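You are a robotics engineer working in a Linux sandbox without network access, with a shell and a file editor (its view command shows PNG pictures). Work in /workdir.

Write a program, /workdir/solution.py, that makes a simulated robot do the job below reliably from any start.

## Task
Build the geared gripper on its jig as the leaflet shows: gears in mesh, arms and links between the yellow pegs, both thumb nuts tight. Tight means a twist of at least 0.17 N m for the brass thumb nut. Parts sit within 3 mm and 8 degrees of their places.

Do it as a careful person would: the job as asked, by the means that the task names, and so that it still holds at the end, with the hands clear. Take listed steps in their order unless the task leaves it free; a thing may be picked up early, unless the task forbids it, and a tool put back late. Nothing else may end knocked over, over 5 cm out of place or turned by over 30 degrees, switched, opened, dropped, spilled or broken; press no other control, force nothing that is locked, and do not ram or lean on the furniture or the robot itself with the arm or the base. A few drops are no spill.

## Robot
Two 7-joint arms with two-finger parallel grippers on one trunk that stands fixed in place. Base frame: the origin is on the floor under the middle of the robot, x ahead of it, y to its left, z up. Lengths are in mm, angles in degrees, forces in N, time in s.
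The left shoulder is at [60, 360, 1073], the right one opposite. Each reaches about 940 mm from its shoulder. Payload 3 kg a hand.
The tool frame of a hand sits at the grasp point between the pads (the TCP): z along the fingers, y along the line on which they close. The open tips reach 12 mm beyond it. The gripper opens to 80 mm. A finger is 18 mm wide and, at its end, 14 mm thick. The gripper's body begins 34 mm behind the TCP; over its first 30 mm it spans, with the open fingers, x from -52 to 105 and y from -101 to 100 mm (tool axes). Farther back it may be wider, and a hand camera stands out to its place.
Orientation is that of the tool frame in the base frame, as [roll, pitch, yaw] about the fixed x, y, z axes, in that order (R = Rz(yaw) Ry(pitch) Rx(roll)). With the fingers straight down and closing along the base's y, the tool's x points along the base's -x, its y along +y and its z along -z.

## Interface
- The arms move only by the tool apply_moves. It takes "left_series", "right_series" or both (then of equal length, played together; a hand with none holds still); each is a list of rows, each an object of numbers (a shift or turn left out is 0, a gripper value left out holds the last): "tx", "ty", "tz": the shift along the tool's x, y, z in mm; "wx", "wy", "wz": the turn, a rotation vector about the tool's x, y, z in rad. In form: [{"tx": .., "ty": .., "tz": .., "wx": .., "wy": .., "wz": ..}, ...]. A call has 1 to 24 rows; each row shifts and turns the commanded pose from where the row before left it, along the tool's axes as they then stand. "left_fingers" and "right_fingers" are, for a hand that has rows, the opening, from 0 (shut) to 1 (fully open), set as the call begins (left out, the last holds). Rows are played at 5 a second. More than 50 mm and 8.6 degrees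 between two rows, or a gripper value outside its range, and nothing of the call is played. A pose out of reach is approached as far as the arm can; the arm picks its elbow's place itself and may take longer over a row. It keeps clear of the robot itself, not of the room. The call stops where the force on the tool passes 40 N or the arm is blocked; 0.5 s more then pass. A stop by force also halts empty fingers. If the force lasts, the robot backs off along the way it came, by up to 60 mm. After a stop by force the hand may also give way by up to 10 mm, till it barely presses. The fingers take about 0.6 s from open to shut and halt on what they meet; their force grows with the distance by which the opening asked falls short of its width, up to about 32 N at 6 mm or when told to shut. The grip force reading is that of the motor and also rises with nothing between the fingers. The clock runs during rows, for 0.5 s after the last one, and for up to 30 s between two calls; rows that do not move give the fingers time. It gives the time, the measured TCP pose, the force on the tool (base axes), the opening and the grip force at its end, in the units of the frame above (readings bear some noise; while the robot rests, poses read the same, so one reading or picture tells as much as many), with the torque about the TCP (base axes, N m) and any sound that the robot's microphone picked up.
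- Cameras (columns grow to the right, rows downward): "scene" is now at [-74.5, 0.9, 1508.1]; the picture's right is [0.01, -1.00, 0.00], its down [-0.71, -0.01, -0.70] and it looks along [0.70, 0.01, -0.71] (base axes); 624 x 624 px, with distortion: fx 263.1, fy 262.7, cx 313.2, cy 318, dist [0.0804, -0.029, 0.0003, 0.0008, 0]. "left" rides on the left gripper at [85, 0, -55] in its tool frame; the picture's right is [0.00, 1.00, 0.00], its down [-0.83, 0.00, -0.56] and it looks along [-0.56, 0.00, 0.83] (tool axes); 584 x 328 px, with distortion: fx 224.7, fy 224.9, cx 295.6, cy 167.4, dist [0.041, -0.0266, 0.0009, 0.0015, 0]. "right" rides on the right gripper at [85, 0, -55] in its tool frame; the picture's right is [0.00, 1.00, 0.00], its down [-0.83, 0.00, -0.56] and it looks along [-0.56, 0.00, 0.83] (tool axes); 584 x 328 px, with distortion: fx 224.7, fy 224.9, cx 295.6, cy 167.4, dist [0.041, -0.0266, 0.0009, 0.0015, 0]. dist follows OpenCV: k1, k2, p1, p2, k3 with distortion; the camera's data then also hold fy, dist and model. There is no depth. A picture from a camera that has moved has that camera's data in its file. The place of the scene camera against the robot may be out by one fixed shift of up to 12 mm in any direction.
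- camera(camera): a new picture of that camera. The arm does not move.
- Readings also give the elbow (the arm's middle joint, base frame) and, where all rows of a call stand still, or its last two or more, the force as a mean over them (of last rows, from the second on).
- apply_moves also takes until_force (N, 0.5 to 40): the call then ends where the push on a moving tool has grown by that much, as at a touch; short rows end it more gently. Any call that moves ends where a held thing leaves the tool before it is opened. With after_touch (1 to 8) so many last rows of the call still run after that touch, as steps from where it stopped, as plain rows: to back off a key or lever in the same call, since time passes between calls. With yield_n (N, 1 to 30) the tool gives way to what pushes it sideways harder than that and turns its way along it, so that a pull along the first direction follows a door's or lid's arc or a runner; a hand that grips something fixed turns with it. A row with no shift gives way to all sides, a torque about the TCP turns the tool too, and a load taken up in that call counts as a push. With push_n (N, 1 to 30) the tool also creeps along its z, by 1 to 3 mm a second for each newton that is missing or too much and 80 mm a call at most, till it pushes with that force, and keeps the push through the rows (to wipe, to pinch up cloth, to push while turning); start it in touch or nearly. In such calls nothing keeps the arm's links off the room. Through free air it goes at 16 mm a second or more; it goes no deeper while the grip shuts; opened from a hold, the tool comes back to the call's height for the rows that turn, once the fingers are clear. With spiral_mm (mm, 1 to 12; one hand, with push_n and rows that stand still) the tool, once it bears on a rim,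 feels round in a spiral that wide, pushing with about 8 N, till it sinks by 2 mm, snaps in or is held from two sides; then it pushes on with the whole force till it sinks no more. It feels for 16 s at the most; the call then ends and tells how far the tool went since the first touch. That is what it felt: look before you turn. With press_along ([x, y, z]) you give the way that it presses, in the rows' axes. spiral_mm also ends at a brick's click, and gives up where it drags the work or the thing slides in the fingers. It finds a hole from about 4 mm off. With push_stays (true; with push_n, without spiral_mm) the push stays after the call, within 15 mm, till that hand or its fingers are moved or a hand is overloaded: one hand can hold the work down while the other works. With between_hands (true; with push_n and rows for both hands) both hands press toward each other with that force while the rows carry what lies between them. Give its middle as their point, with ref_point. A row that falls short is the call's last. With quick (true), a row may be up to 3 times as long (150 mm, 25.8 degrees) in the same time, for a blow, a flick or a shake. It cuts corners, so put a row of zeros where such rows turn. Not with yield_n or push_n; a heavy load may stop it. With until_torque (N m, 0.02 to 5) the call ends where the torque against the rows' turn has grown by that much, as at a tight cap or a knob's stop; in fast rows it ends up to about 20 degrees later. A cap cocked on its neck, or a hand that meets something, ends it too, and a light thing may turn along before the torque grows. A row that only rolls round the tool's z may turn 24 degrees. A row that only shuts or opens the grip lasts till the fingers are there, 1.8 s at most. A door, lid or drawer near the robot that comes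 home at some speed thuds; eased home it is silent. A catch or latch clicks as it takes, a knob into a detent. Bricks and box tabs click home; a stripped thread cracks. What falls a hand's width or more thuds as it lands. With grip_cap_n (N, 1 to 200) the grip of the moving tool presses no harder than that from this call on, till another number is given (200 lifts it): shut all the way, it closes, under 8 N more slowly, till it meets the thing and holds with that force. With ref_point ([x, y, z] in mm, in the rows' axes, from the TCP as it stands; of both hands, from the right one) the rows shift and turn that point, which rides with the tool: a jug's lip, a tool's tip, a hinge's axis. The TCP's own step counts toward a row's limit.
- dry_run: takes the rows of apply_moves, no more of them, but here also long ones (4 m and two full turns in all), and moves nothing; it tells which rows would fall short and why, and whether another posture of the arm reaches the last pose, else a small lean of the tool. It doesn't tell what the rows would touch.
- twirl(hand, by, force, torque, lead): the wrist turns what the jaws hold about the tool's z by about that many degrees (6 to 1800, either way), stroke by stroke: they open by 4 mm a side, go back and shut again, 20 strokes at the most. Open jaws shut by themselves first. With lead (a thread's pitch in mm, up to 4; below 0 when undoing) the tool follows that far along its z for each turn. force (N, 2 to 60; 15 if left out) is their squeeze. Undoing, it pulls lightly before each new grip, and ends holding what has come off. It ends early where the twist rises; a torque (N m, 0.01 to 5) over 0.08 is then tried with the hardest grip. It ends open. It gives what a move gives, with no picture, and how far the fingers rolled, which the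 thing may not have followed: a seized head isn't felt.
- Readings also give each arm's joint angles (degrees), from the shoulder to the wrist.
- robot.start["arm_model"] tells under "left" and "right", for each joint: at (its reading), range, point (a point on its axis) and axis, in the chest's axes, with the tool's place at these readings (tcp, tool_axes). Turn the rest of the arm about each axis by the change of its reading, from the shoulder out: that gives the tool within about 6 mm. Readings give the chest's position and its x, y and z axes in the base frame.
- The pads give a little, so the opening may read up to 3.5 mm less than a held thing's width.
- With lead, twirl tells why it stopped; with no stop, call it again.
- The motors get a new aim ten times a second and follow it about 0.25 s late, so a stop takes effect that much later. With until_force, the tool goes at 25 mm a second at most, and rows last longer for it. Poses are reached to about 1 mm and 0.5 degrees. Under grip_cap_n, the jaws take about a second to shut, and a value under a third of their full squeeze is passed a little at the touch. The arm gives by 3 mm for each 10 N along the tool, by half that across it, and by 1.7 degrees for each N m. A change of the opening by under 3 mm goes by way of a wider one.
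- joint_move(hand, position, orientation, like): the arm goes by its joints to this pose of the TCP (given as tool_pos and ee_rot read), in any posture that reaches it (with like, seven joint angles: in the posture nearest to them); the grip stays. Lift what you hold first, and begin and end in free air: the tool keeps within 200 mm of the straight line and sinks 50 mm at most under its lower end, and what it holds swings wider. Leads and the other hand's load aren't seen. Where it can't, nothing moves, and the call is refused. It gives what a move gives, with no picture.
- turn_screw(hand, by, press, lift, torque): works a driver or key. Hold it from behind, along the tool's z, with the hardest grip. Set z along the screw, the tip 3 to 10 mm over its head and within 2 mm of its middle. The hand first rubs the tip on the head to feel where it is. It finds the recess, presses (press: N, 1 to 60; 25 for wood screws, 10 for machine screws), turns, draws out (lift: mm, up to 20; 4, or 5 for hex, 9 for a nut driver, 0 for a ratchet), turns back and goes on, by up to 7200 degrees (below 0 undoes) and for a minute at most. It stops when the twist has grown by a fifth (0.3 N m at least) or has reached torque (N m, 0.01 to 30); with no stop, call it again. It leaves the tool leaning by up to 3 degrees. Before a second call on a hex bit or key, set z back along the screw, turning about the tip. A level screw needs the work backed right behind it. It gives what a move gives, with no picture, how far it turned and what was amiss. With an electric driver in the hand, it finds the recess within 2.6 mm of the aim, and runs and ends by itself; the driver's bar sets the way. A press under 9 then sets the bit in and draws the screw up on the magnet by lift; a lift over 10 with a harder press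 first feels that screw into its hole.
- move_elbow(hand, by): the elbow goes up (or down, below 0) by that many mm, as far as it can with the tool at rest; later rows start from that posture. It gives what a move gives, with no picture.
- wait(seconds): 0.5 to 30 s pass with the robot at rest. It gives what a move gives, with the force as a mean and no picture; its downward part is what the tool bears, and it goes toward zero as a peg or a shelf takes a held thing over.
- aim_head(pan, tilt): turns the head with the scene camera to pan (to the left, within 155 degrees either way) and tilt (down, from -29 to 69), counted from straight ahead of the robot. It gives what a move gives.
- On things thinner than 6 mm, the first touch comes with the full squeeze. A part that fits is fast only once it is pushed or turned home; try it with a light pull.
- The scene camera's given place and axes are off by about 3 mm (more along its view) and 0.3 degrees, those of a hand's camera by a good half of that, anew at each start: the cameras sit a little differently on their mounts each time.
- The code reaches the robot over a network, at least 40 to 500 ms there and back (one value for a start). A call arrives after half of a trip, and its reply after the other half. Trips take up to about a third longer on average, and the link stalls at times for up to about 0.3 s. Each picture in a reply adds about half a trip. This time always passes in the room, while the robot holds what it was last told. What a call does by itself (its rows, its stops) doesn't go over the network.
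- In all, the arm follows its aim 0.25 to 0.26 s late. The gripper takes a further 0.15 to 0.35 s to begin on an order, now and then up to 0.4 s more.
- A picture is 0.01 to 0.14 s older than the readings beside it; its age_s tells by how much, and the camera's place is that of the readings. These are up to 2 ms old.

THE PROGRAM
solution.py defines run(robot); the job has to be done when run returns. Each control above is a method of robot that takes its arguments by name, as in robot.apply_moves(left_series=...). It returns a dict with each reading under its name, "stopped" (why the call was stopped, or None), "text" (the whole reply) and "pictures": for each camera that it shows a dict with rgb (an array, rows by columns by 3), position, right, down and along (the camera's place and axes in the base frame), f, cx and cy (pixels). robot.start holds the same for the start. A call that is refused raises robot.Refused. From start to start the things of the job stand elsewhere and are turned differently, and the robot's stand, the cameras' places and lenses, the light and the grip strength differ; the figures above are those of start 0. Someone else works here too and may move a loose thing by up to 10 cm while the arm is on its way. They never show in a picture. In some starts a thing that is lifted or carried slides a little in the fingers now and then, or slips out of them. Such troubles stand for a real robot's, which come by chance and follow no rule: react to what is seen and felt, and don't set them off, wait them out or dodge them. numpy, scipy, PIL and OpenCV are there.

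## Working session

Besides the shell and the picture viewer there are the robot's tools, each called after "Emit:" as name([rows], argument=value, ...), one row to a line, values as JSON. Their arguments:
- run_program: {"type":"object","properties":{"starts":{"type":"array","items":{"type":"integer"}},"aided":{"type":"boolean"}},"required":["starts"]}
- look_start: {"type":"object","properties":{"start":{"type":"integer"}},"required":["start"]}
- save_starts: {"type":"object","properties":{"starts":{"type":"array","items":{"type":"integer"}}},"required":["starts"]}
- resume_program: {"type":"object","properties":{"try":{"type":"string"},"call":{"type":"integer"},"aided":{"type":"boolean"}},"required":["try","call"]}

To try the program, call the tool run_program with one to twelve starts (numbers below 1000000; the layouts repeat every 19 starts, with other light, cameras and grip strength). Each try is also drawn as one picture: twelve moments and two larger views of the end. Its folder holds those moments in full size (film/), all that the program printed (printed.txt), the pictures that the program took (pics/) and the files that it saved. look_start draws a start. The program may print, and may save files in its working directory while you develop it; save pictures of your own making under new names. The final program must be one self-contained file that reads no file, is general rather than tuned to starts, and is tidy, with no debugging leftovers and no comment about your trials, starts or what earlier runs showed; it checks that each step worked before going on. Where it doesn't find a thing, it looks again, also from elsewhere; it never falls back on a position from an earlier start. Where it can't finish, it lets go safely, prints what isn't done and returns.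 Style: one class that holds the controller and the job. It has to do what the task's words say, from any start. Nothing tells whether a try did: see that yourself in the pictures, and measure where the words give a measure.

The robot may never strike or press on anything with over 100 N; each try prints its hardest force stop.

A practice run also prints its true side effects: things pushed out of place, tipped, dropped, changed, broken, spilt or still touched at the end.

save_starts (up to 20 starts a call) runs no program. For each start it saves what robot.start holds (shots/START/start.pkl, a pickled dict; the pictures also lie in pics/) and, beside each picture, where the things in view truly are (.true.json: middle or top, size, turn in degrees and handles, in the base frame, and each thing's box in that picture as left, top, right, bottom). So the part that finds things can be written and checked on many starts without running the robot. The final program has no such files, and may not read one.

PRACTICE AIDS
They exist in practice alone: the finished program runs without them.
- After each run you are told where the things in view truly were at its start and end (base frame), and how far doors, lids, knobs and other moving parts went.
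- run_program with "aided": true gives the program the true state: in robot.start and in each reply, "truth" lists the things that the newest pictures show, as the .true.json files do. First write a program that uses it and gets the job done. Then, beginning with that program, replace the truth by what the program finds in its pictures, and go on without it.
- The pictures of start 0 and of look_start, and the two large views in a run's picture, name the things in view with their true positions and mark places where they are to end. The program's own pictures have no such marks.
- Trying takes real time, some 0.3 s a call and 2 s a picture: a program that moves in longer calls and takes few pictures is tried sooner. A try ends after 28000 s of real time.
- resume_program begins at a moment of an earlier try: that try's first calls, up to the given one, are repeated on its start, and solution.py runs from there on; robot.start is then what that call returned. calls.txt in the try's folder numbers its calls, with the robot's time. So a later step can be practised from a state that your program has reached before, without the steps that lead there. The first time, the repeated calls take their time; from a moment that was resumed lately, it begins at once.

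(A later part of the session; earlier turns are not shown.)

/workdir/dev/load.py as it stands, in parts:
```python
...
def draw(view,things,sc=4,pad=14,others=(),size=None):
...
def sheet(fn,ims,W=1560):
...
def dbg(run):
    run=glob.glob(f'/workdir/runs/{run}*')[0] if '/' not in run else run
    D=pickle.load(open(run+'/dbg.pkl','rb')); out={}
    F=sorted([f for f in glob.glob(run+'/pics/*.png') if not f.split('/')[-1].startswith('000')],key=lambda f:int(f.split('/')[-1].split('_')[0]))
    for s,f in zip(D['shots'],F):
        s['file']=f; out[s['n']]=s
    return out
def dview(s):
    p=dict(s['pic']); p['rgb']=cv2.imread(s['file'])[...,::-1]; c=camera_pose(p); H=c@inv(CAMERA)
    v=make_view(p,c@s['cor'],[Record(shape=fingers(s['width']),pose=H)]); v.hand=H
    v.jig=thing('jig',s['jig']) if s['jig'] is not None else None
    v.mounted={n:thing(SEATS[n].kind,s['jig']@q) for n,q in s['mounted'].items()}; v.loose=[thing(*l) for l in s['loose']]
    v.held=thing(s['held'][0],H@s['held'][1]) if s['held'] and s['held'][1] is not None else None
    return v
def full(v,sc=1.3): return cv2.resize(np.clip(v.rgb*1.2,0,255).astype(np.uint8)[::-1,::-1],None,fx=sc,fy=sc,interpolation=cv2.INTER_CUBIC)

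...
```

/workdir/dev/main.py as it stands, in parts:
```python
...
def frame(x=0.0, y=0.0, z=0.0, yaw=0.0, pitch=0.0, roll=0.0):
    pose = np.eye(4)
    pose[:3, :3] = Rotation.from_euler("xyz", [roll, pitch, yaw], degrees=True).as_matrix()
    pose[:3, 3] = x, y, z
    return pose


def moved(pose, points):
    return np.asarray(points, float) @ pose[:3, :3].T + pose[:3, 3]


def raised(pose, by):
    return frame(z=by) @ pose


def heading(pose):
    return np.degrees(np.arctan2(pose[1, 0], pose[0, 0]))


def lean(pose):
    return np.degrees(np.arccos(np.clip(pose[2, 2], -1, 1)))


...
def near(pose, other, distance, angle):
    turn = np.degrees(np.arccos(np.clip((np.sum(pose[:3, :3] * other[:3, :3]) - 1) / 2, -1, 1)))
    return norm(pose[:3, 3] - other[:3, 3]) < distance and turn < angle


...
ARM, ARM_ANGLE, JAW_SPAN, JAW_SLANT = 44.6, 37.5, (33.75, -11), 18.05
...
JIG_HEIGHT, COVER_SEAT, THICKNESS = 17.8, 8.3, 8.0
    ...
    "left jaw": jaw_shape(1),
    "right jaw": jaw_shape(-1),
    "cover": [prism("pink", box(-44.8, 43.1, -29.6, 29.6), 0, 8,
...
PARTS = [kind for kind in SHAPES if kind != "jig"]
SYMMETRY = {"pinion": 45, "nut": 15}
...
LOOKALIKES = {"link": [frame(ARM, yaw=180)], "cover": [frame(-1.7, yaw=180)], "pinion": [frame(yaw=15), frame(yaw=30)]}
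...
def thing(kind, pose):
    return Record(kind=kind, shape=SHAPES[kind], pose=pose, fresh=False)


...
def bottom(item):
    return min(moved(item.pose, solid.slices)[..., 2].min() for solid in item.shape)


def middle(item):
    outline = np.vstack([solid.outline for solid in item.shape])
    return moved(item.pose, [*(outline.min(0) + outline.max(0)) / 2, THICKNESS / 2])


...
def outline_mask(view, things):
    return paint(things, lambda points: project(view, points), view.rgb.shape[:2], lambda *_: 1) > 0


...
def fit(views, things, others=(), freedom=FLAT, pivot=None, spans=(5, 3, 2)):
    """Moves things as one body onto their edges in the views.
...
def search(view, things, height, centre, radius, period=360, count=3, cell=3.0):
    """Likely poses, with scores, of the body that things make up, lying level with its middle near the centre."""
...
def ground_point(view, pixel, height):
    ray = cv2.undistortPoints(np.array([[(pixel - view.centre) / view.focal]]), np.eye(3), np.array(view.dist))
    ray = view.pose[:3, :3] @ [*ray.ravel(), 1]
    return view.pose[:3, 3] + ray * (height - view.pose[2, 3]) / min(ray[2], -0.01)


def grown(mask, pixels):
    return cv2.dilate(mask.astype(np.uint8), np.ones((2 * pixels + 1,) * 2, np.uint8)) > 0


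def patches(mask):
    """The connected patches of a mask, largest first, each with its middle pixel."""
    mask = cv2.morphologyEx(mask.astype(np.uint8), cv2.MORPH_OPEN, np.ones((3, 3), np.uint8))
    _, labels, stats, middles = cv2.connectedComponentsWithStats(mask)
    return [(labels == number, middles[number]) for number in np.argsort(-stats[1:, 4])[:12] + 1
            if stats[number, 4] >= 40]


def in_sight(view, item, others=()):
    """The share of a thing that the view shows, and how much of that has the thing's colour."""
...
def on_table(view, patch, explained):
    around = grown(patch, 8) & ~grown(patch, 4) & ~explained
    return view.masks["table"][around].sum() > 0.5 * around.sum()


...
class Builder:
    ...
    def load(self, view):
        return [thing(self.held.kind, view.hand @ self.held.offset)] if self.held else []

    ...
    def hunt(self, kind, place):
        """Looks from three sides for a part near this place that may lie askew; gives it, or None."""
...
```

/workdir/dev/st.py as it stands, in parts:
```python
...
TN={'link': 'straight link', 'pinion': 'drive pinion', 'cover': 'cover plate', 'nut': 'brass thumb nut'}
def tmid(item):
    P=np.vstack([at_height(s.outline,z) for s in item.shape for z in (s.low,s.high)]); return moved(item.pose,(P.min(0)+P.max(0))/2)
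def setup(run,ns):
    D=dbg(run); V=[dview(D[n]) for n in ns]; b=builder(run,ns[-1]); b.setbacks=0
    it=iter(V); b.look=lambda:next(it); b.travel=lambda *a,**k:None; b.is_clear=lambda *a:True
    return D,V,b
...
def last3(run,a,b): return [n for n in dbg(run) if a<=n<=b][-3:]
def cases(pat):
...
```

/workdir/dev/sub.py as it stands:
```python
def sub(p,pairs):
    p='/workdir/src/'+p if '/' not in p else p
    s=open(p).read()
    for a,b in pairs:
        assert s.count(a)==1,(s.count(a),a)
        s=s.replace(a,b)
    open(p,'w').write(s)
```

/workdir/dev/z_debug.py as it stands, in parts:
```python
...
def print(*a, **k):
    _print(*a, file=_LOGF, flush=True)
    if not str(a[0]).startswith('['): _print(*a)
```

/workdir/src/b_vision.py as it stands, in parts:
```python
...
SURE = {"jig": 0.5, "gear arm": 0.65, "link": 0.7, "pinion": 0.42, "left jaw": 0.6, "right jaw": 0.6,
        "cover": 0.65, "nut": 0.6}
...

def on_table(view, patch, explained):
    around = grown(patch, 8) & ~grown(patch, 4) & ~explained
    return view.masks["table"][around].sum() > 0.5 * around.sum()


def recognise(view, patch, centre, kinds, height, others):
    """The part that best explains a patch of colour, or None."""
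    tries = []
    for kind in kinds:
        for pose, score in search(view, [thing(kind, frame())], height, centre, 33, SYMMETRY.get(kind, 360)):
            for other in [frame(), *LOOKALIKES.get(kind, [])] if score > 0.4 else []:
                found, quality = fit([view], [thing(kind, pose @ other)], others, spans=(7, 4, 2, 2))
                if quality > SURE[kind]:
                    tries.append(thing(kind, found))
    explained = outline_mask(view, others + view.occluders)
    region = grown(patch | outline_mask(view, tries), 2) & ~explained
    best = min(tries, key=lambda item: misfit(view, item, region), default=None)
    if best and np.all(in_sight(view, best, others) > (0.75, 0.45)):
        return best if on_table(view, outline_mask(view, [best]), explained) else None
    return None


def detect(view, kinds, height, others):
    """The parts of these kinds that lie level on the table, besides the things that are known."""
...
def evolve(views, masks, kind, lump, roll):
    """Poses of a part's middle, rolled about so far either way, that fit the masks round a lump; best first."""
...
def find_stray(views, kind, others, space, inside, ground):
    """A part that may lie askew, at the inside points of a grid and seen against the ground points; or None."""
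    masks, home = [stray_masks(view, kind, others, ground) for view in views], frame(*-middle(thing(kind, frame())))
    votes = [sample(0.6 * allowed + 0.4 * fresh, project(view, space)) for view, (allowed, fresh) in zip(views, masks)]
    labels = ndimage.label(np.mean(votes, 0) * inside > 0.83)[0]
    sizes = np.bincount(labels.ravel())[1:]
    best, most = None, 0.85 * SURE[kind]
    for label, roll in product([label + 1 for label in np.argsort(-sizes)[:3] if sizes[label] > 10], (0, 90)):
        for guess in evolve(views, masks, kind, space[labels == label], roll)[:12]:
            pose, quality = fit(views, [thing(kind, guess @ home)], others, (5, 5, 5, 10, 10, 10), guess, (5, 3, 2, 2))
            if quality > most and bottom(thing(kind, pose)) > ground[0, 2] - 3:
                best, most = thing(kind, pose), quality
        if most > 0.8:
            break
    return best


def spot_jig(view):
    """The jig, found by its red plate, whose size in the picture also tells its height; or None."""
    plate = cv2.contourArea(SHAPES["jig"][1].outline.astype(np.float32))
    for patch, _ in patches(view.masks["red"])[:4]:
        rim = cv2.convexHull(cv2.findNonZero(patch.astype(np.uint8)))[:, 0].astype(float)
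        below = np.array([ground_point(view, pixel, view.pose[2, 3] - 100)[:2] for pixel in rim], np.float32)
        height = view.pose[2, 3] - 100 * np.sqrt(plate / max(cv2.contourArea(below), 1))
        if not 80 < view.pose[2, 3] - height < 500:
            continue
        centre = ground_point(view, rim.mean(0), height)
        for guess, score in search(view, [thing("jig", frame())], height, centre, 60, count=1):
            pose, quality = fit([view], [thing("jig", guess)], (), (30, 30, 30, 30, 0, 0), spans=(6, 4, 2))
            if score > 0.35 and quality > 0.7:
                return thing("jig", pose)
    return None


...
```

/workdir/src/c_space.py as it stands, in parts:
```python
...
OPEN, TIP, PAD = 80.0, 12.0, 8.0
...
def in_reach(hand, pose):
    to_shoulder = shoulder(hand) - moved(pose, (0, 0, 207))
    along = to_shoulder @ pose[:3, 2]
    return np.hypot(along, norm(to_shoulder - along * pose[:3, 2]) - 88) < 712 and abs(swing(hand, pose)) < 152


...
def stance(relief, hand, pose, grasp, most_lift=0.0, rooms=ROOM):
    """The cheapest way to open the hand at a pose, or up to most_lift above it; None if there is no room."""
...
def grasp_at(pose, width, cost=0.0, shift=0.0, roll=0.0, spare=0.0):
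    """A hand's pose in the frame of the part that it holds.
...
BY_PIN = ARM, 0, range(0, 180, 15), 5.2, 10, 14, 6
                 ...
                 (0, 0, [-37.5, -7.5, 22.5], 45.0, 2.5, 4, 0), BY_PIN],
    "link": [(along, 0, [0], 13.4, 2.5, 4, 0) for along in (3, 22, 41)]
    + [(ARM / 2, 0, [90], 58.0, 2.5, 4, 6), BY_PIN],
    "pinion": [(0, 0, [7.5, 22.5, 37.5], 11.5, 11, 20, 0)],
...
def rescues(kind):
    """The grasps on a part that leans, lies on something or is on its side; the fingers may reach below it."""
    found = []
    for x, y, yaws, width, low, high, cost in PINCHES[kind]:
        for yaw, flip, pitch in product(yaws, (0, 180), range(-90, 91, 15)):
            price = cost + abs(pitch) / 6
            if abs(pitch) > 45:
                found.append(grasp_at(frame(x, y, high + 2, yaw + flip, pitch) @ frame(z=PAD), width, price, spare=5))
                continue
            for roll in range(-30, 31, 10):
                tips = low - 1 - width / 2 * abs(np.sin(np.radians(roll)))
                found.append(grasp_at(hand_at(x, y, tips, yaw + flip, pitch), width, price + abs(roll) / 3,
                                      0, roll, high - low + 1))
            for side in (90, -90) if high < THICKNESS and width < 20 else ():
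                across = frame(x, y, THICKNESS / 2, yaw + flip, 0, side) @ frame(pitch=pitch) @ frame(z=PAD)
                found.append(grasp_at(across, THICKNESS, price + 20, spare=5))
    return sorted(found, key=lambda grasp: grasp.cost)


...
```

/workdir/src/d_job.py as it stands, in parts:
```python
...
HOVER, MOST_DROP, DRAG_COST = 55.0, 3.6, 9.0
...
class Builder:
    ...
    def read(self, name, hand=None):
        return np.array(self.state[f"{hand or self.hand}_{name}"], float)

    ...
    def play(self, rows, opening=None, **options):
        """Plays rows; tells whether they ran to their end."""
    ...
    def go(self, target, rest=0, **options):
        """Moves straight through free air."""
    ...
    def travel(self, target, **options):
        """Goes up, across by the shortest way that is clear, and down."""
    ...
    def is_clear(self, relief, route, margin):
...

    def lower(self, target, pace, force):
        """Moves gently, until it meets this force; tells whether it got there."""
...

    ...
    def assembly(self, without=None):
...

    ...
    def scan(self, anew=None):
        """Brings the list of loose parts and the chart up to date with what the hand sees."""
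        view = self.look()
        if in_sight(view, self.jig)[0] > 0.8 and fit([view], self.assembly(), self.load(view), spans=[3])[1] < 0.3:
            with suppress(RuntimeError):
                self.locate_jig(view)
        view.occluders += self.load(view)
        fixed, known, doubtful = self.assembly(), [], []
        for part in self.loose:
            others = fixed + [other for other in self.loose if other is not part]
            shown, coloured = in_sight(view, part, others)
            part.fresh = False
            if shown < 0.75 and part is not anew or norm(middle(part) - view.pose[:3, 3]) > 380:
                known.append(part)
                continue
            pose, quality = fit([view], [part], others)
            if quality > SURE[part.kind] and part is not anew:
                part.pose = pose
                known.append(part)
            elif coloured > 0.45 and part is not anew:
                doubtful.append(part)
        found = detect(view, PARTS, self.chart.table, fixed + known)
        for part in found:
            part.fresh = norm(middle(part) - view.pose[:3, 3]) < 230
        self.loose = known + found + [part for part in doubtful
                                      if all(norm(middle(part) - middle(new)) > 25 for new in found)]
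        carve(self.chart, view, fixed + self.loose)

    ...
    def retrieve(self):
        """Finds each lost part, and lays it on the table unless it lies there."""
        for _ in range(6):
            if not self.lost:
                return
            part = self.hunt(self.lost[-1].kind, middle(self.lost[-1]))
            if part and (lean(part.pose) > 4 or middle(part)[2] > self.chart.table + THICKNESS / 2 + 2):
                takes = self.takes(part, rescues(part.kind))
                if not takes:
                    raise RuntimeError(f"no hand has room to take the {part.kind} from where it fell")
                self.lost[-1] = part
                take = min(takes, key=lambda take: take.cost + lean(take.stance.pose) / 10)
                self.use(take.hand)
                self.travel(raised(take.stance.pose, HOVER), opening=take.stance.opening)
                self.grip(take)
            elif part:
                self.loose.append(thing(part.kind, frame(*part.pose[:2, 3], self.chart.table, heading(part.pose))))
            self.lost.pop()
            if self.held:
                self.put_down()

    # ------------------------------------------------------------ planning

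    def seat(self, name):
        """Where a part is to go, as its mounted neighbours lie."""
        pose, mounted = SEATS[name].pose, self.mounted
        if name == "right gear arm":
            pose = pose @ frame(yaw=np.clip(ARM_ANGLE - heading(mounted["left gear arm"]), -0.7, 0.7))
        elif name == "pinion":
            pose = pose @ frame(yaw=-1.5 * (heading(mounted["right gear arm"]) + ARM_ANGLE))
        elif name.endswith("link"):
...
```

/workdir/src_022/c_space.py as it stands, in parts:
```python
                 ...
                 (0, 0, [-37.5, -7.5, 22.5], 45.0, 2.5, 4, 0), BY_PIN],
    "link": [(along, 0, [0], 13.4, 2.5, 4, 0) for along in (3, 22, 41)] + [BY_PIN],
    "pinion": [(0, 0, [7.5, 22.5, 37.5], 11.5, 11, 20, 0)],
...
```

View /tmp/b.png

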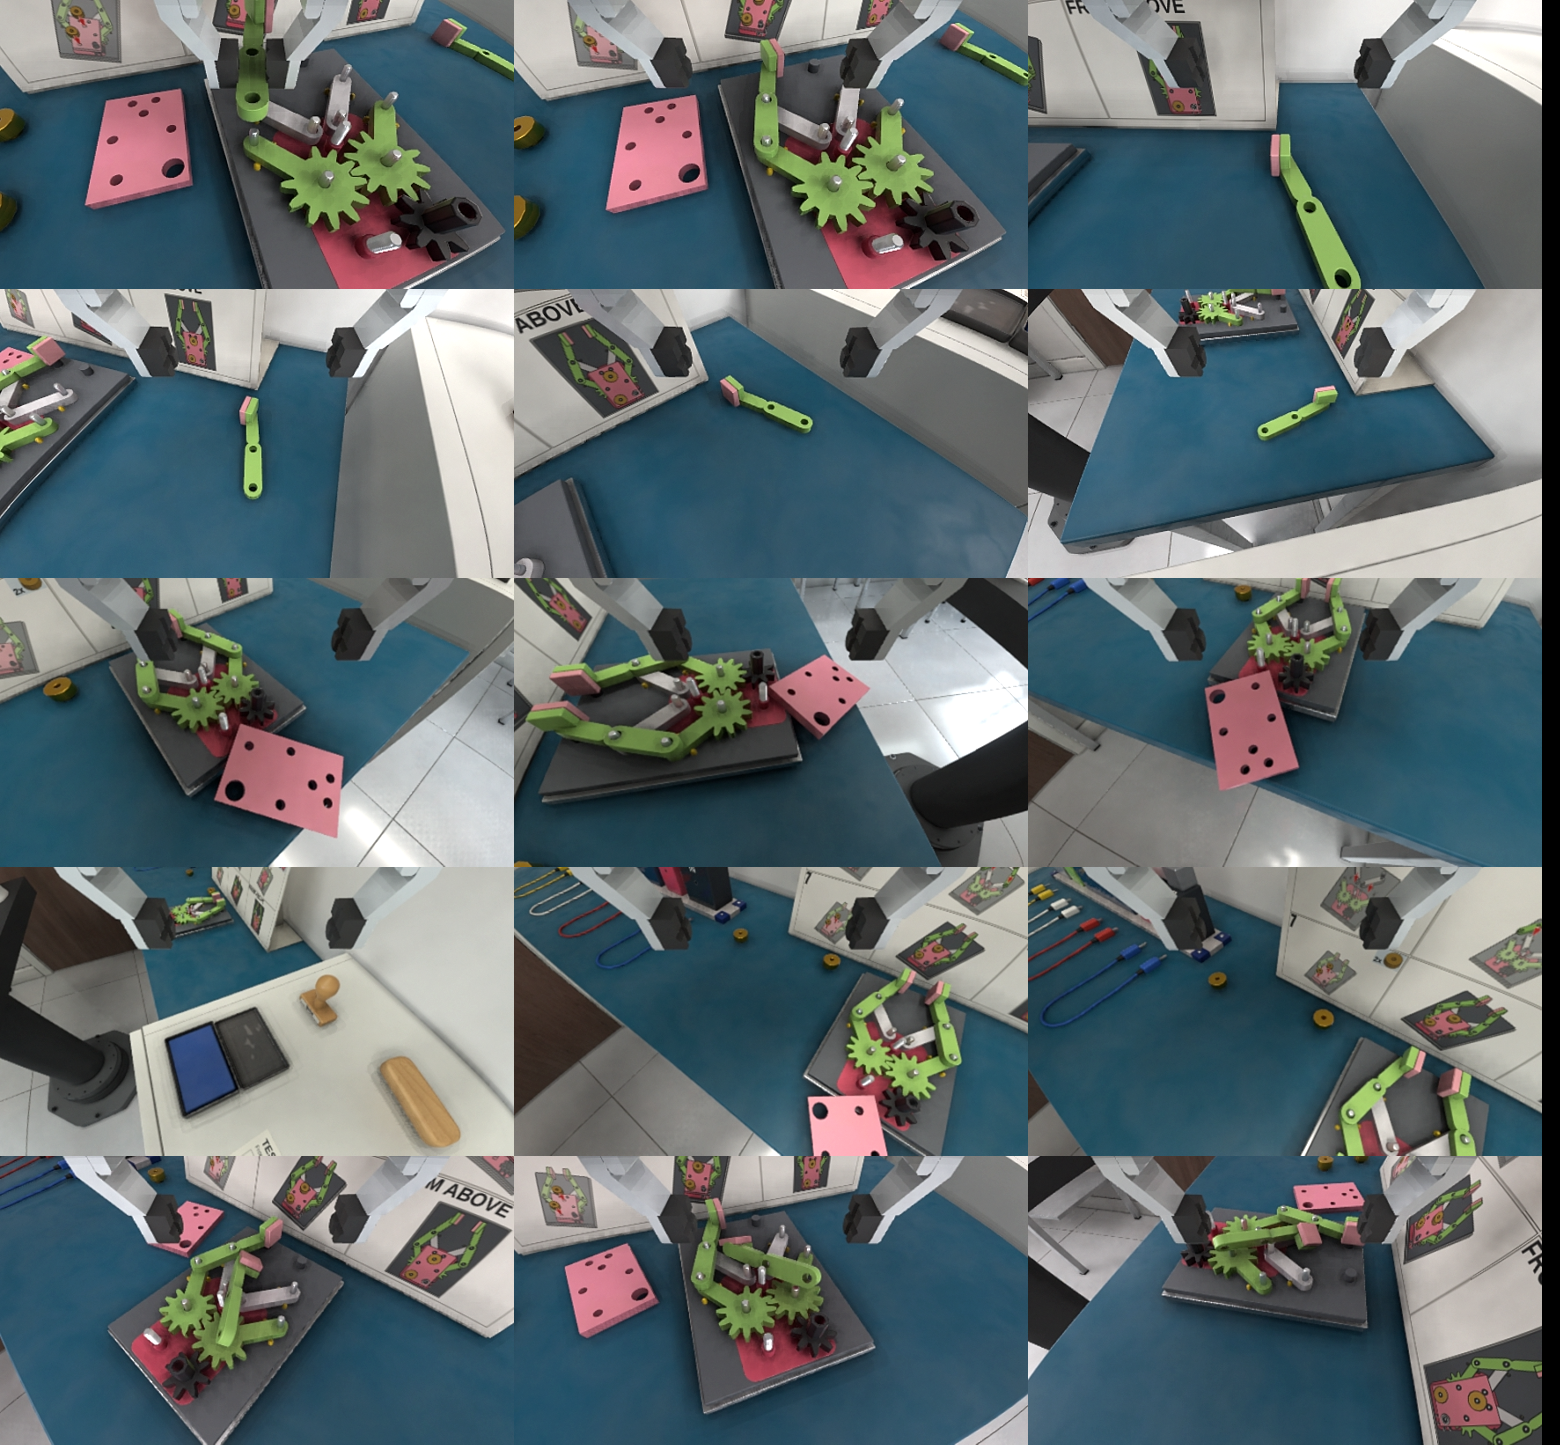

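```bash
cd /workdir/dev; ls ../runs/023_start1/pics | wc -l; ls ../runs/023_start1/pics | tail -4; cat > t3.py <<'E'
from st import *
import main
print(len(dbg('023_start1')), len(pickle.load(open('/workdir/runs/023_start1/dbg.pkl','rb'))['shots']), list(dbg('023_start1'))[-20:])
D=dbg('023_start16'); v=dview(D[223]); others=[v.jig,*v.mounted.values()]
explained = grown(outline_mask(v, others + v.occluders), 2)
for patch,pixel in patches(v.masks['green']&~explained):
    centre=ground_point(v,pixel,744); d=norm(centre-v.pose[:3,3]); print(centre,patch.sum()*(d/225)**2,on_table(v,patch,explained))
    for kind in ('right jaw',):
        for pose,score in search(v,[thing(kind,frame())],740,centre,33):
            f,q=fit([v],[thing(kind,pose)],others,spans=(7,4,2,2)); it=thing(kind,f); print('  ',score,middle(thing(kind,pose)),heading(pose),q,middle(it),in_sight(v,it,others))
for n in D:
    if any(k=='link' and abs(p[0,3]-814)<30 for k,p in D[n]['loose']): print('phantom first before',n); break
ks=[k for k in D if k<n]; v=dview(D[ks[-1]]); ph=[thing(k,p) for k,p in D[n]['loose'] if k=='link' and abs(p[0,3]-814)<30]
ims=[full(v),draw(v,ph,5,30)]
ns=last3('023_start14',0,358); D,V,b=setup('023_start14',ns)
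_e=main.evolve
def ev(views,masks,kind,lump,roll):
    print('lump',len(lump),lump.mean(0)); r=_e(views,masks,kind,lump,roll)
    if not roll:
        for (a,f),v in zip(masks,views): ims.append(cv2.resize(np.dstack([a*120,f*255,0*a]).astype(np.uint8)[::-1,::-1],None,fx=.88,fy=.88))
    return r
main.evolve=ev
_f=main.fit
def ft(*a,**k):
    r=_f(*a,**k); it=thing('cover',r[0]); print('  q %.2f'%r[1],middle(it),heading(r[0]),lean(r[0]),bottom(it)); return r
main.fit=ft
print(b.hunt('cover',np.array([600,-60,780])))
sheet('/tmp/b.png',ims)
E
python t3.py | head -60; grep "HUNT cover" ../runs/023_start14/log.txt | head -4
```

```text
202
497_right.json
497_right.png
500_right.json
500_right.png
272 98 [857, 859, 861, 864, 867, 870, 872, 875, 877, 879, 881, 884, 890, 892, 894, 898, 901, 904, 907, 909]
[ 702.6  -288.96  744.  ] 1591.3297036443282 True
   0.7554018 [ 723.6  -279.96  744.  ] 0.0 0.3588235294117647 [ 722.03 -280.7   744.  ] [1.   0.89]
   0.5839673 [ 720.6  -282.96  744.  ] 180.0 0.15151515151515152 [ 719.43 -282.6   744.  ] [0.95 0.81]
   0.1714163 [ 675.6  -318.96  744.  ] -140.0 0.08860759493670886 [ 670.54 -314.82  744.  ] [0.23 0.65]
[ 898.21 -105.41  744.  ] 514.046043670162 False
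   0.30700645 [ 901.21 -108.41  744.  ] -165.00000000000003 0.1978021978021978 [ 899.54 -110.35  744.  ] [0.57 0.67]
   0.2541333 [ 889.21 -114.41  744.  ] 19.999999999999996 0.2545454545454545 [ 886.58 -117.92  744.  ] [0.77 0.47]
   0.13117768 [928.21 -87.41 744.  ] 155.0 0.1 [924.82 -91.33 744.  ] [0.76 0.17]
[916.93  86.12 744.  ] 737.068822293165 False
   0.29587302 [925.93 101.12 744.  ] 25.0 0.6833333333333333 [924.29  97.78 744.  ] [0.37 0.64]
   0.1760534 [922.93 104.12 744.  ] -130.0 0.0 [922.93 104.12 744.  ] [0.52 0.37]
   0.13804589 [892.93 110.12 744.  ] -90.00000000000001 0.0 [892.93 110.12 744.  ] [0.24 0.54]
phantom first before 73
lump 5019 [544.2  -57.13 758.54]
  q 0.42 [541.25 -59.71 752.49] 36.952403106057915 14.33656740318342 735.5068295502236
  q 0.42 [541.24 -59.72 752.49] 36.95504816634212 14.3762447050657 735.4716898345043
  q 0.42 [541.24 -59.72 752.49] 36.95424659824108 14.379168091273154 735.468896912208
  q 0.42 [541.24 -59.72 752.49] 36.95413773801411 14.368301448178713 735.4810065878822
  q 0.42 [541.24 -59.71 752.49] 36.95499698619156 14.381122171751137 735.4656018392931
  q 0.42 [541.24 -59.71 752.49] 36.955597687228895 14.376261785645934 735.4723272871582
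  q 0.42 [541.24 -59.72 752.49] 36.95614104941068 14.376972205204751 735.470688083129
  q 0.42 [541.25 -59.71 752.48] 36.95748082929482 14.40919057139383 735.4370038729104
  q 0.42 [541.25 -59.71 752.48] 36.9570608259246 14.414287106573218 735.4304384093341
  q 0.42 [541.25 -59.71 752.48] 36.95684503208871 14.408485044119347 735.4384735702998
  q 0.42 [541.24 -59.72 752.49] 36.95719568220102 14.373673401143607 735.4756589188279
  q 0.89 [541.98 -59.22 752.34] -143.46211116519754 13.38129875180873 736.1910913089434
lump 5019 [544.2  -57.13 758.54]
  q 0.15 [541.74 -58.57 751.86] 34.36649309489755 22.255062171961384 732.0314015505926
  q 0.19 [542.79 -59.25 749.93] 37.12501050450322 28.760962494723245 724.2563380289555
  q 0.42 [543.17 -59.2  749.29] -143.05329520734483 153.0368668214379 724.3879041831153
  q 0.41 [543.31 -59.17 748.97] -143.01703030073503 152.92696070736812 723.8386108994912
  q 0.42 [543.17 -59.2  749.29] -143.0554859918575 152.98086143316928 724.3664550050676
  q 0.89 [541.98 -59.22 752.34] -143.4622906448528 13.408253674840402 736.1688504492004
  q 0.36 [542.75 -59.25 750.35] 38.03536774340424 150.65237401742473 722.4122896836109
  q 0.27 [541.75 -58.75 752.14] 40.31752134027614 145.90761834884412 721.1632625400994
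  q 0.65 [541.99 -59.29 752.18] -143.5131963014108 13.753624006662465 735.7338150395847
  q 0.33 [541.78 -59.82 751.2 ] 36.80945050191611 15.171743127005586 733.566339993297
  q 0.11 [542.38 -60.1  748.81] -148.2835477484933 39.54116632389316 719.4035355279382
  q 0.14 [541.56 -58.35 750.46] 42.17847035834979 33.14037444373058 720.8183511927757
lump 514 [520.49 -63.67 789.37]
  q 0.08 [541.58 -60.07 761.9 ] 49.243417867866114 40.64640410734956 739.0511035455977
  q 0.12 [543.72 -57.84 756.51] -134.42084406528886 32.92058157454911 731.5660541394818
  q 0.14 [536.08 -75.77 753.23] 143.18867634493327 50.12816803179124 710.8559567162157
  q 0.08 [534.92 -66.6  756.19] -76.81550295103746 49.295820966603 714.4351626049948
  q 0.13 [540.13 -66.21 751.77] 47.34838035899745 53.77205789405044 707.9360712232052
  q 0.10 [536.6  -57.97 767.46] 176.25531753208926 53.48598173362732 723.7706691849788
  q 0.08 [534.17 -66.57 769.3 ] 53.42656149359131 40.385880728444675 745.6768619971828
  q 0.05 [534.4  -69.6  761.45] 154.64395843012807 54.49169102954299 717.2860050624097
  q 0.12 [531.11 -67.94 778.16] -18.294666747041738 53.43341163340151 736.6224879407613
  q 0.07 [539.93 -59.17 768.78] -161.3981178579748 43.70973198178978 730.4570097974929
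  q 0.12 [530.18 -66.65 780.83] -15.293493492076593 52.373547775864196 739.0745097709028
  q 0.04 [534.12 -66.53 763.94] 85.74734679102914 51.46369107285738 723.1625295144742
lump 514 [520.49 -63.67 789.37]
  q 0.13 [531.39 -61.4  768.21] -162.7932068969747 84.6476749815823 715.647490731948
  q 0.10 [529.68 -60.14 771.53] -161.18735887005752 90.32853703106093 718.5808868708577
  q 0.15 [543.07 -58.66 763.89] -169.58045140301928 91.87640331800614 713.4646364419568
  q 0.14 [537.82 -58.65 770.37] -164.26733363181611 86.33709096939425 719.8505640571645
  q 0.09 [539.13 -58.08 760.76] 46.964794614603875 140.42180557366353 734.0868727181427
  q 0.09 [529.03 -55.3  779.42] 26.28212781416474 82.95591766160818 726.353377898275
[ 482.0 #310] HUNT cover [612.0, -56.0, 800.0]
[ 554.6 #350] HUNT cover [591.0, -71.0, 799.0]
[ 635.8 #385] HUNT cover [631.0, -60.0, 761.0]
[ 696.6 #420] HUNT cover [631.0, -60.0, 761.0]
```

View /tmp/b.png

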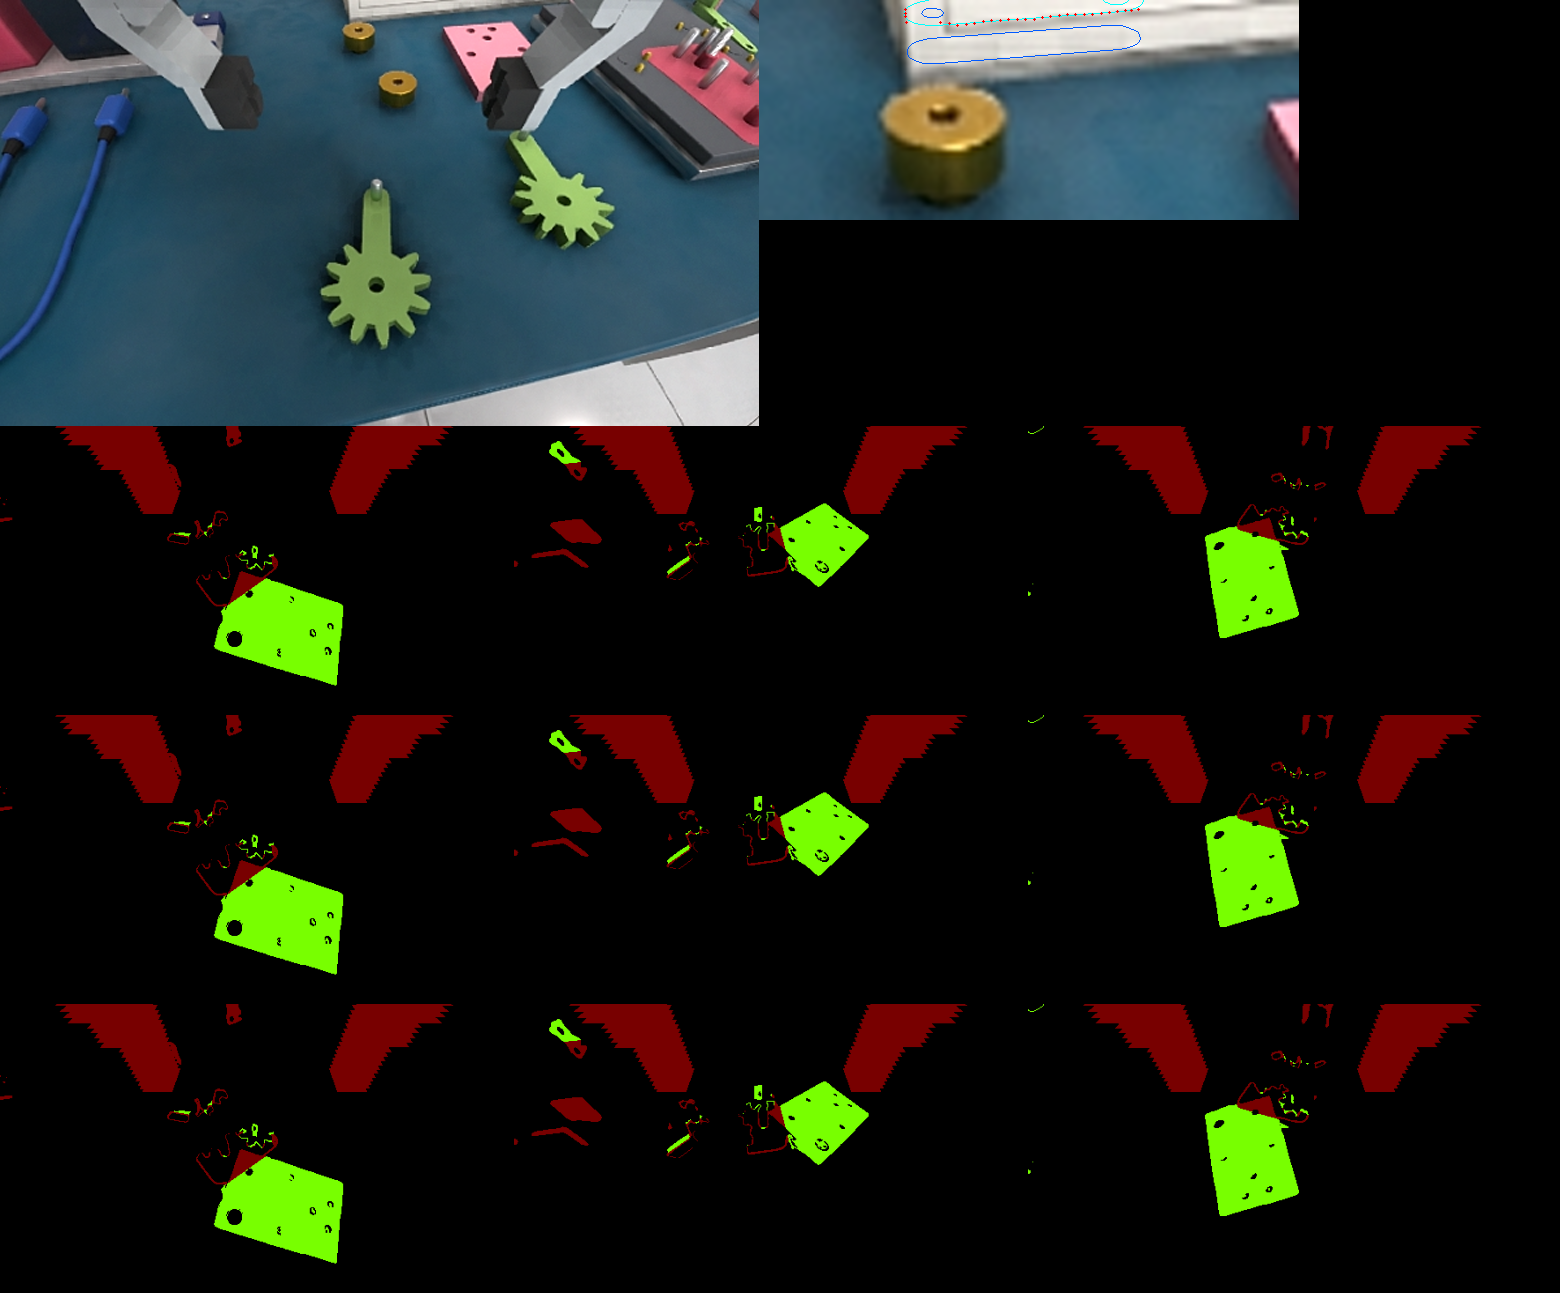

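```bash
cd /workdir/dev; sed -i "s#run=glob.glob(f'/workdir/runs/{run}\*')\[0\]#run=sorted(glob.glob(f'/workdir/runs/{run}*'))[0]#" load.py; grep -n "glob.glob(f'/workdir/runs" load.py; cat v5.py; cat > e.py <<'E'
from sub import sub
s=open('../src/b_vision.py').read()
a=s.index("    best, most = None, 0.85 * SURE[kind]"); b=s.index("def spot_jig")
s=s[:a]+'''    best, most = None, 0.8 * SURE[kind]
    for label, roll in product([label + 1 for label in np.argsort(-sizes)[:3] if sizes[label] > 10], (0, 90)):
        guesses = []
        for guess in evolve(views, masks, kind, space[labels == label], roll):
            if not any(near(guess, other, 1.5, 4) for other in guesses):
                guesses += [guess @ home @ other @ inv(home) for other in [frame(), *LOOKALIKES.get(kind, [])]]
        for guess in guesses[:16]:
            pose, quality = fit(views, [thing(kind, guess @ home)], others, (5, 5, 5, 10, 10, 10), guess, (5, 3, 2, 2))
            quality *= 0.85 if lean(pose) > 50 else 1
            if quality > most:
                best, most = thing(kind, pose), quality
        if most > 0.8:
            break
    return best


'''+s[b:]
open('../src/b_vision.py','w').write(s)
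sub('b_vision.py',[
("""    tries = []
    for kind in kinds:
""","""    tries, first = [], np.clip(5 * view.focal[0] // norm(centre - view.pose[:3, 3]), 7, 12)
    for kind in kinds:
"""),
("others, spans=(7, 4, 2, 2))\n                if quality > SURE[kind]:","others, spans=(first, 7, 4, 2, 2))\n                if quality > SURE[kind]:"),
("""        return best if on_table(view, outline_mask(view, [best]), explained) else None
""","""        outline = outline_mask(view, [best])
        return best if on_table(view, outline, explained) and patch.sum() < 2.5 * outline.sum() else None
"""),
])
sub('d_job.py',[
("""            if quality > SURE[part.kind] and part is not anew:
                part.pose = pose
                known.append(part)
""","""            if quality > SURE[part.kind] and shown > 0.5:
                part.pose, part.fresh = pose, part is anew
                (doubtful if part is anew else known).append(part)
"""),
("""        if not takes:
            raise RuntimeError(f"no hand has room to take the {kind}")
""","""        if not takes:
            self.loose = [part for part in self.loose if part.kind != kind]
            raise RuntimeError(f"no hand has room to take the {kind}")
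"""),
])
E
python e.py; cat > t3.py <<'E'
from st import *
D=dbg('023_start16'); v=dview(D[223]); others=[v.jig,*v.mounted.values()]
print([(p.kind,middle(p)) for p in detect(v,PARTS,740,others)])
v=dview(D[[k for k in D if k<73][-1]]); others=[v.jig,*v.mounted.values()]
print([(p.kind,middle(p)) for p in detect(v,PARTS,740,others)])
E
python t3.py
```

```text
48:    run=sorted(glob.glob(f'/workdir/runs/{run}*'))[0] if '/' not in run else run
64:    run=sorted(glob.glob(f'/workdir/runs/{run}*'))[0]
from load import *
from multiprocessing import Pool
cv2.setNumThreads(1)
CAL=pickle.load(open('cal.pkl','rb'))
def job(run):
    S=shots(run); out=[]
    for tag,s in S.items():
        if 'sur' not in tag and not tag.endswith(('part1','part3')): continue
        v=mkview(s,CAL[run,s['hand']]); T=[t for t in map(tpose,s['truth']) if t]; J=[t for t in T if t.kind=='jig']; t0=time.time()
        D=detect(v,PARTS,740,J); dt=time.time()-t0
        for d in D:
            m=[t for t in T if t.kind==d.kind and norm(middle(t)-middle(d))<12]
            e=(norm(middle(m[0])-middle(d)),abs(wrap(heading(m[0].pose)-heading(d.pose),SYMMETRY.get(d.kind,360)))) if m else (99,99)
            out.append((run,tag,d.kind,'det',*in_sight(v,d,J),norm(middle(d)-v.pose[:3,3]),*e,middle(d)[:2].round(),dt))
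        for t in T:
            if t.kind!='jig' and not any(d.kind==t.kind and norm(middle(t)-middle(d))<12 for d in D):
                out.append((run,tag,t.kind,'miss',*in_sight(v,t,J),norm(middle(t)-v.pose[:3,3]),0,0,project(v,middle(t)).round(),dt))
    return out
runs=[r.split('/')[-1] for r in sorted(glob.glob('/workdir/runs/009_*'))]
R=sum(Pool(2).map(job,runs),[]); pickle.dump(R,open('det.pkl','wb'))
print('time',np.mean([r[-1] for r in R]))
f=lambda r:' '.join(f'{x:.2f}' if isinstance(x,float) else str(x) for x in r[:-1])
for k in PARTS:
    g=np.array([r[4:9] for r in R if r[2]==k and r[3]=='det' and r[7]<3 and r[8]<6]); print('==',k,len(g),'pct 0/5/50 sight,share:',np.percentile(g[:,:2],[0,5,50],axis=0).T.round(2).tolist())
    b=[r for r in R if r[2]==k and r[3]=='det' and not(r[7]<3 and r[8]<6)]; m=[r for r in R if r[2]==k and r[3]=='miss' and r[4]>.8 and r[6]<340]; print(' bad',len(b),'miss',len(m))
    for r in b[:6]+m[:6]: print('   ',f(r))
[('right jaw', array([ 715.63, -282.95,  744.  ]))]
[('gear arm', array([565.1 , 179.36, 744.  ])), ('gear arm', array([589.43,  82.84, 744.  ])), ('link', array([814.43, 125.78, 744.  ])), ('nut', array([678.59, 142.27, 744.  ])), ('nut', array([750.45, 155.92, 744.  ]))]
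```

```bash
cd /workdir/dev; cat > e.py <<'E'
from sub import sub
sub('b_vision.py',[
("""def on_table(view, patch, explained):
    around = grown(patch, 8) & ~grown(patch, 4) & ~explained
    return view.masks["table"][around].sum() > 0.5 * around.sum()
""","""def on_table(view, patch, explained):
    patch, explained, table = (np.pad(mask, 8) for mask in (patch, explained, view.masks["table"]))
    around = grown(patch, 8) & ~grown(patch, 4) & ~explained
    return table[around].sum() > 0.5 * around.sum()
"""),
])
E
python e.py; python t3.py; time python v5.py
```

```text
[('right jaw', array([ 715.63, -282.95,  744.  ]))]
[('gear arm', array([565.1 , 179.36, 744.  ])), ('gear arm', array([589.43,  82.84, 744.  ])), ('nut', array([678.59, 142.27, 744.  ])), ('nut', array([750.45, 155.92, 744.  ]))]
time 3.6772778055497577
== gear arm 70 pct 0/5/50 sight,share: [[0.91, 0.99, 1.0], [0.81, 0.87, 0.94]]
 bad 0 miss 0
== link 73 pct 0/5/50 sight,share: [[0.77, 0.92, 1.0], [0.7, 0.8, 0.99]]
 bad 1 miss 1
    009_start5 right_sur0 link det 1.00 0.93 245.96 0.55 179.68 [ 577. -178.]
    009_start10 right_part1 link miss 1.00 0.90 203.09 0 0 [ 74. 162.]
== pinion 36 pct 0/5/50 sight,share: [[0.82, 0.88, 1.0], [0.67, 0.71, 0.8]]
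 bad 0 miss 0
== left jaw 54 pct 0/5/50 sight,share: [[0.8, 0.96, 1.0], [0.68, 0.8, 0.9]]
 bad 0 miss 0
== right jaw 40 pct 0/5/50 sight,share: [[0.87, 1.0, 1.0], [0.77, 0.85, 0.92]]
 bad 0 miss 0
== cover 63 pct 0/5/50 sight,share: [[0.85, 0.88, 1.0], [0.92, 0.93, 0.96]]
 bad 0 miss 0
== nut 75 pct 0/5/50 sight,share: [[0.79, 1.0, 1.0], [0.5, 0.54, 0.7]]
 bad 18 miss 0
    009_start10 left_sur0 nut det 1.00 0.68 331.42 0.39 7.39 [714. 230.]
    009_start10 left_sur3 nut det 1.00 0.72 280.18 0.39 7.15 [714. 230.]
    009_start10 left_sur4 nut det 1.00 0.65 394.17 0.31 6.26 [752. 159.]
    009_start13 left_sur1 nut det 1.00 0.67 297.57 0.29 6.14 [812. 191.]
    009_start13 left_sur2 nut det 1.00 0.77 239.31 0.50 6.99 [727. 162.]
    009_start13 left_sur2 nut det 1.00 0.68 274.31 0.50 6.91 [812. 191.]
real	3m34.706s
user	6m54.678s
sys	0m6.154s
```

```bash
cd /workdir/dev; cat > e.py <<'E'
from sub import sub
sub('c_space.py',[
("""                                      0, roll, high - low + 1))
            for side in (90, -90) if high < THICKNESS and width < 20 else ():
                across = frame(x, y, THICKNESS / 2, yaw + flip, 0, side) @ frame(pitch=pitch) @ frame(z=PAD)
                found.append(grasp_at(across, THICKNESS, price + 20, spare=5))
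""","""                                      0, roll, high - low + 1))
                for side, across, spare in (90, THICKNESS, 5), (-90, THICKNESS, 5), (180, width, 2):
                    pose = frame(x, y, THICKNESS / 2, yaw + flip, 0, side) @ frame(pitch=pitch) @ frame(z=PAD)
                    if high < THICKNESS and width < 20:
                        found.append(grasp_at(pose, across, price + 10 + abs(roll) / 3, 0, roll, spare))
"""),
("""for along in (3, 22, 41)]
    + [(ARM / 2, 0, [90], 58.0, 2.5, 4, 6), BY_PIN],""","""for along in (3, 22, 41)] + [BY_PIN],"""),
])
sub('d_job.py',[
("""        for _ in range(6):
            if not self.lost:
""","""        for _ in range(8):
            if not self.lost:
"""),
("""            if part and (lean(part.pose) > 4 or middle(part)[2] > self.chart.table + THICKNESS / 2 + 2):
                takes = self.takes(part, rescues(part.kind))
""","""            if part and lean(part.pose) > 60 and self.topple(part):
                self.lost[-1] = part
                continue
            if part and (lean(part.pose) > 4 or middle(part)[2] > self.chart.table + THICKNESS / 2 + 2):
                upright = [grasp for grasp in rescues(part.kind) if lean(part.pose @ grasp.pose @ grasp.skew) < 50]
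                takes = self.takes(part, upright)
"""),
("""    # ------------------------------------------------------------ planning
""",'''    def topple(self, part):
        """Pushes over a long part that lies on its side on the table; tells whether there was room to."""
        points = np.vstack([moved(part.pose, np.vstack(solid.slices)) for solid in part.shape])
        top = points[points[:, 2] > points[:, 2].max() - 3].mean(0)
        push = frame(*top + (0, 0, TIP - 4), heading(part.pose) + 180 * (part.pose[2, 1] > 0))
        if part.kind in SYMMETRY or bottom(part) > self.chart.table + 3:
            return False
        self.play([{}], opening=0)
        relief = self.relief()
        for yaw in 0, 180, 90, -90:
            start, end = (push @ frame(y=aside, yaw=yaw) for aside in (35, -12))
            if in_reach(self.hand, start) and in_reach(self.hand, end) and self.is_clear(relief, [start, end], 2):
                self.travel(raised(start, HOVER))
                if self.lower(start, 5, 5):
                    self.lower(end, 3, 5)
                self.go(raised(self.aim, HOVER))
                return True
        return False

    # ------------------------------------------------------------ planning
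'''),
])
E
python e.py; cat > t3.py <<'E'
from st import *
for roll in (90,-90,120,-120):
    p=frame(yaw=30,roll=roll); push=frame(0,0,0,heading(p)+180*(p[2,1]>0)); print(roll,push[:3,1]@p[:3,2])
def one(a):
    run,ns,kind,spot=a; D,V,b=setup(run,ns); part=b.hunt(kind,np.array(spot))
    T=[t for n in ns for t in D[n]['truth'] or [] if t['name']==TN.get(kind,kind)][-1:]
    if part is None: return f'{run} {ns[-1]} {kind} none {T and (T[0]["centre"],T[0]["tilt"])}'
    t0=time.time(); takes=b.takes(part,[g for g in rescues(kind) if lean(part.pose@g.pose@g.skew)<50]); dt=time.time()-t0
    head=f'{run} {ns[-1]} {kind} {tmid(part).round()} lean {lean(part.pose):.0f} q {fit(V,[part],b.assembly()+b.loose,spans=[2])[1]:.2f} true {T and (T[0]["centre"],T[0]["tilt"])}'
    if not takes: return head+' no takes'
    t=min(takes,key=lambda take: take.cost + lean(take.stance.pose) / 10)
    return head+f' {dt:.0f}s takes {len(takes)} w {t.grasp.width} hand lean {lean(t.stance.pose):.0f} cost {t.cost:.0f}'
C=[c for p in ('023',) for c in cases(p) if not re.search('start11 [3-9]|start16 [23]|start14 [4-9]|start16 1...',f'{c[0]} {c[1][-1]} {c[2]}')]
for s in Pool(2).imap(one,C): print(s,flush=True)
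E
time python t3.py
```

```text
90 1.0000000000000002
-90 1.0
120 0.8660254037844389
-120 0.8660254037844389
023_start1 261 right jaw [691.  19. 777.] lean 39 q 0.86 true ([691.0, 20.0, 778.0], 37) 1s takes 32 w 21.8 hand lean 6 cost 14
023_start1 329 cover [639.  58. 786.] lean 6 q 0.81 true ([640.0, 58.0, 786.0], 6) 1s takes 260 w 59.2 hand lean 6 cost 1
023_start1 414 cover [611.  77. 776.] lean 29 q 0.72 true ([611.0, 78.0, 776.0], 29) 0s takes 193 w 59.2 hand lean 29 cost 1
023_start11 254 right jaw [748. -29. 774.] lean 89 q 0.79 true ([747.0, -28.0, 774.0], 90) 0s takes 44 w 8.0 hand lean 17 cost 16
023_start11 277 right jaw [621.  36. 747.] lean 90 q 0.86 true ([620.0, 37.0, 748.0], 90) 1s takes 32 w 8.0 hand lean 2 cost 14
023_start14 235 right jaw [ 704. -140.  751.] lean 0 q 0.94 true ([704.0, -140.0, 751.0], 0) 1s takes 1 w 13.0 hand lean 20 cost 17
023_start14 318 cover [611. -58. 787.] lean 1 q 0.96 true ([611.0, -57.0, 788.0], 1) 1s takes 384 w 59.2 hand lean 1 cost 1
023_start14 358 cover [542. -59. 752.] lean 13 q 0.89 true ([542.0, -59.0, 753.0], 14) 1s takes 46 w 59.2 hand lean 13 cost 1
023_start16 439 right jaw [687. -84. 772.] lean 94 q 0.71 true ([687.0, -83.0, 772.0], 90) 0s takes 15 w 8.0 hand lean 18 cost 21
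023_start16 463 right jaw [ 564. -112.  751.] lean 2 q 0.97 true ([565.0, -112.0, 751.0], 0) 0s takes 34 w 15.2 hand lean 2 cost 0
023_start16 513 cover [644. -30. 781.] lean 14 q 0.94 true ([645.0, -29.0, 781.0], 14) 1s takes 232 w 59.2 hand lean 14 cost 1
023_start16 588 cover [614. -56. 786.] lean 7 q 0.91 true ([614.0, -56.0, 786.0], 7) 0s takes 331 w 59.2 hand lean 7 cost 1
023_start16 616 cover [581.  41. 749.] lean 10 q 0.99 true ([581.0, 41.0, 749.0], 10) 1s takes 22 w 59.2 hand lean 0 cost 5
023_start16 678 nut none ([750.0, 156.0, 747.0], 0)
023_start16 825 nut none ([652.0, -60.0, 782.0], 0)
023_start5 276 right jaw [626. -96. 761.] lean 16 q 0.94 true ([626.0, -96.0, 762.0], 16) 0s takes 215 w 13.0 hand lean 16 cost 1
023_start5 359 cover [632.  -9. 783.] lean 10 q 0.91 true ([632.0, -8.0, 783.0], 10) 0s takes 216 w 59.2 hand lean 10 cost 1
023_start5 435 cover [570.  30. 758.] lean 16 q 0.96 true ([570.0, 30.0, 759.0], 17) 1s takes 77 w 59.2 hand lean 16 cost 2
023_start5 504 nut [651.  14. 781.] lean 1 q 0.84 true ([839.0, 243.0, 747.0], 0) 2s takes 130 w 25.0 hand lean 1 cost 2
023_start5 650 nut [615.  39. 766.] lean 11 q 0.97 true ([615.0, 39.0, 766.0], 11) 3s takes 81 w 25.0 hand lean 11 cost 6
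023_start8 257 right jaw [702.  18. 764.] lean 108 q 0.56 true ([666.0, -21.0, 777.0], 118) 0s takes 29 w 8.0 hand lean 13 cost 26
023_start8 287 right jaw [675. -14. 773.] lean 129 q 0.49 true ([665.0, -17.0, 774.0], 147) 1s takes 107 w 8.0 hand lean 19 cost 18
023_start8 303 right jaw none ([665.0, -17.0, 774.0], 152)
real	2m59.360s
user	4m39.146s
sys	0m41.384s
```

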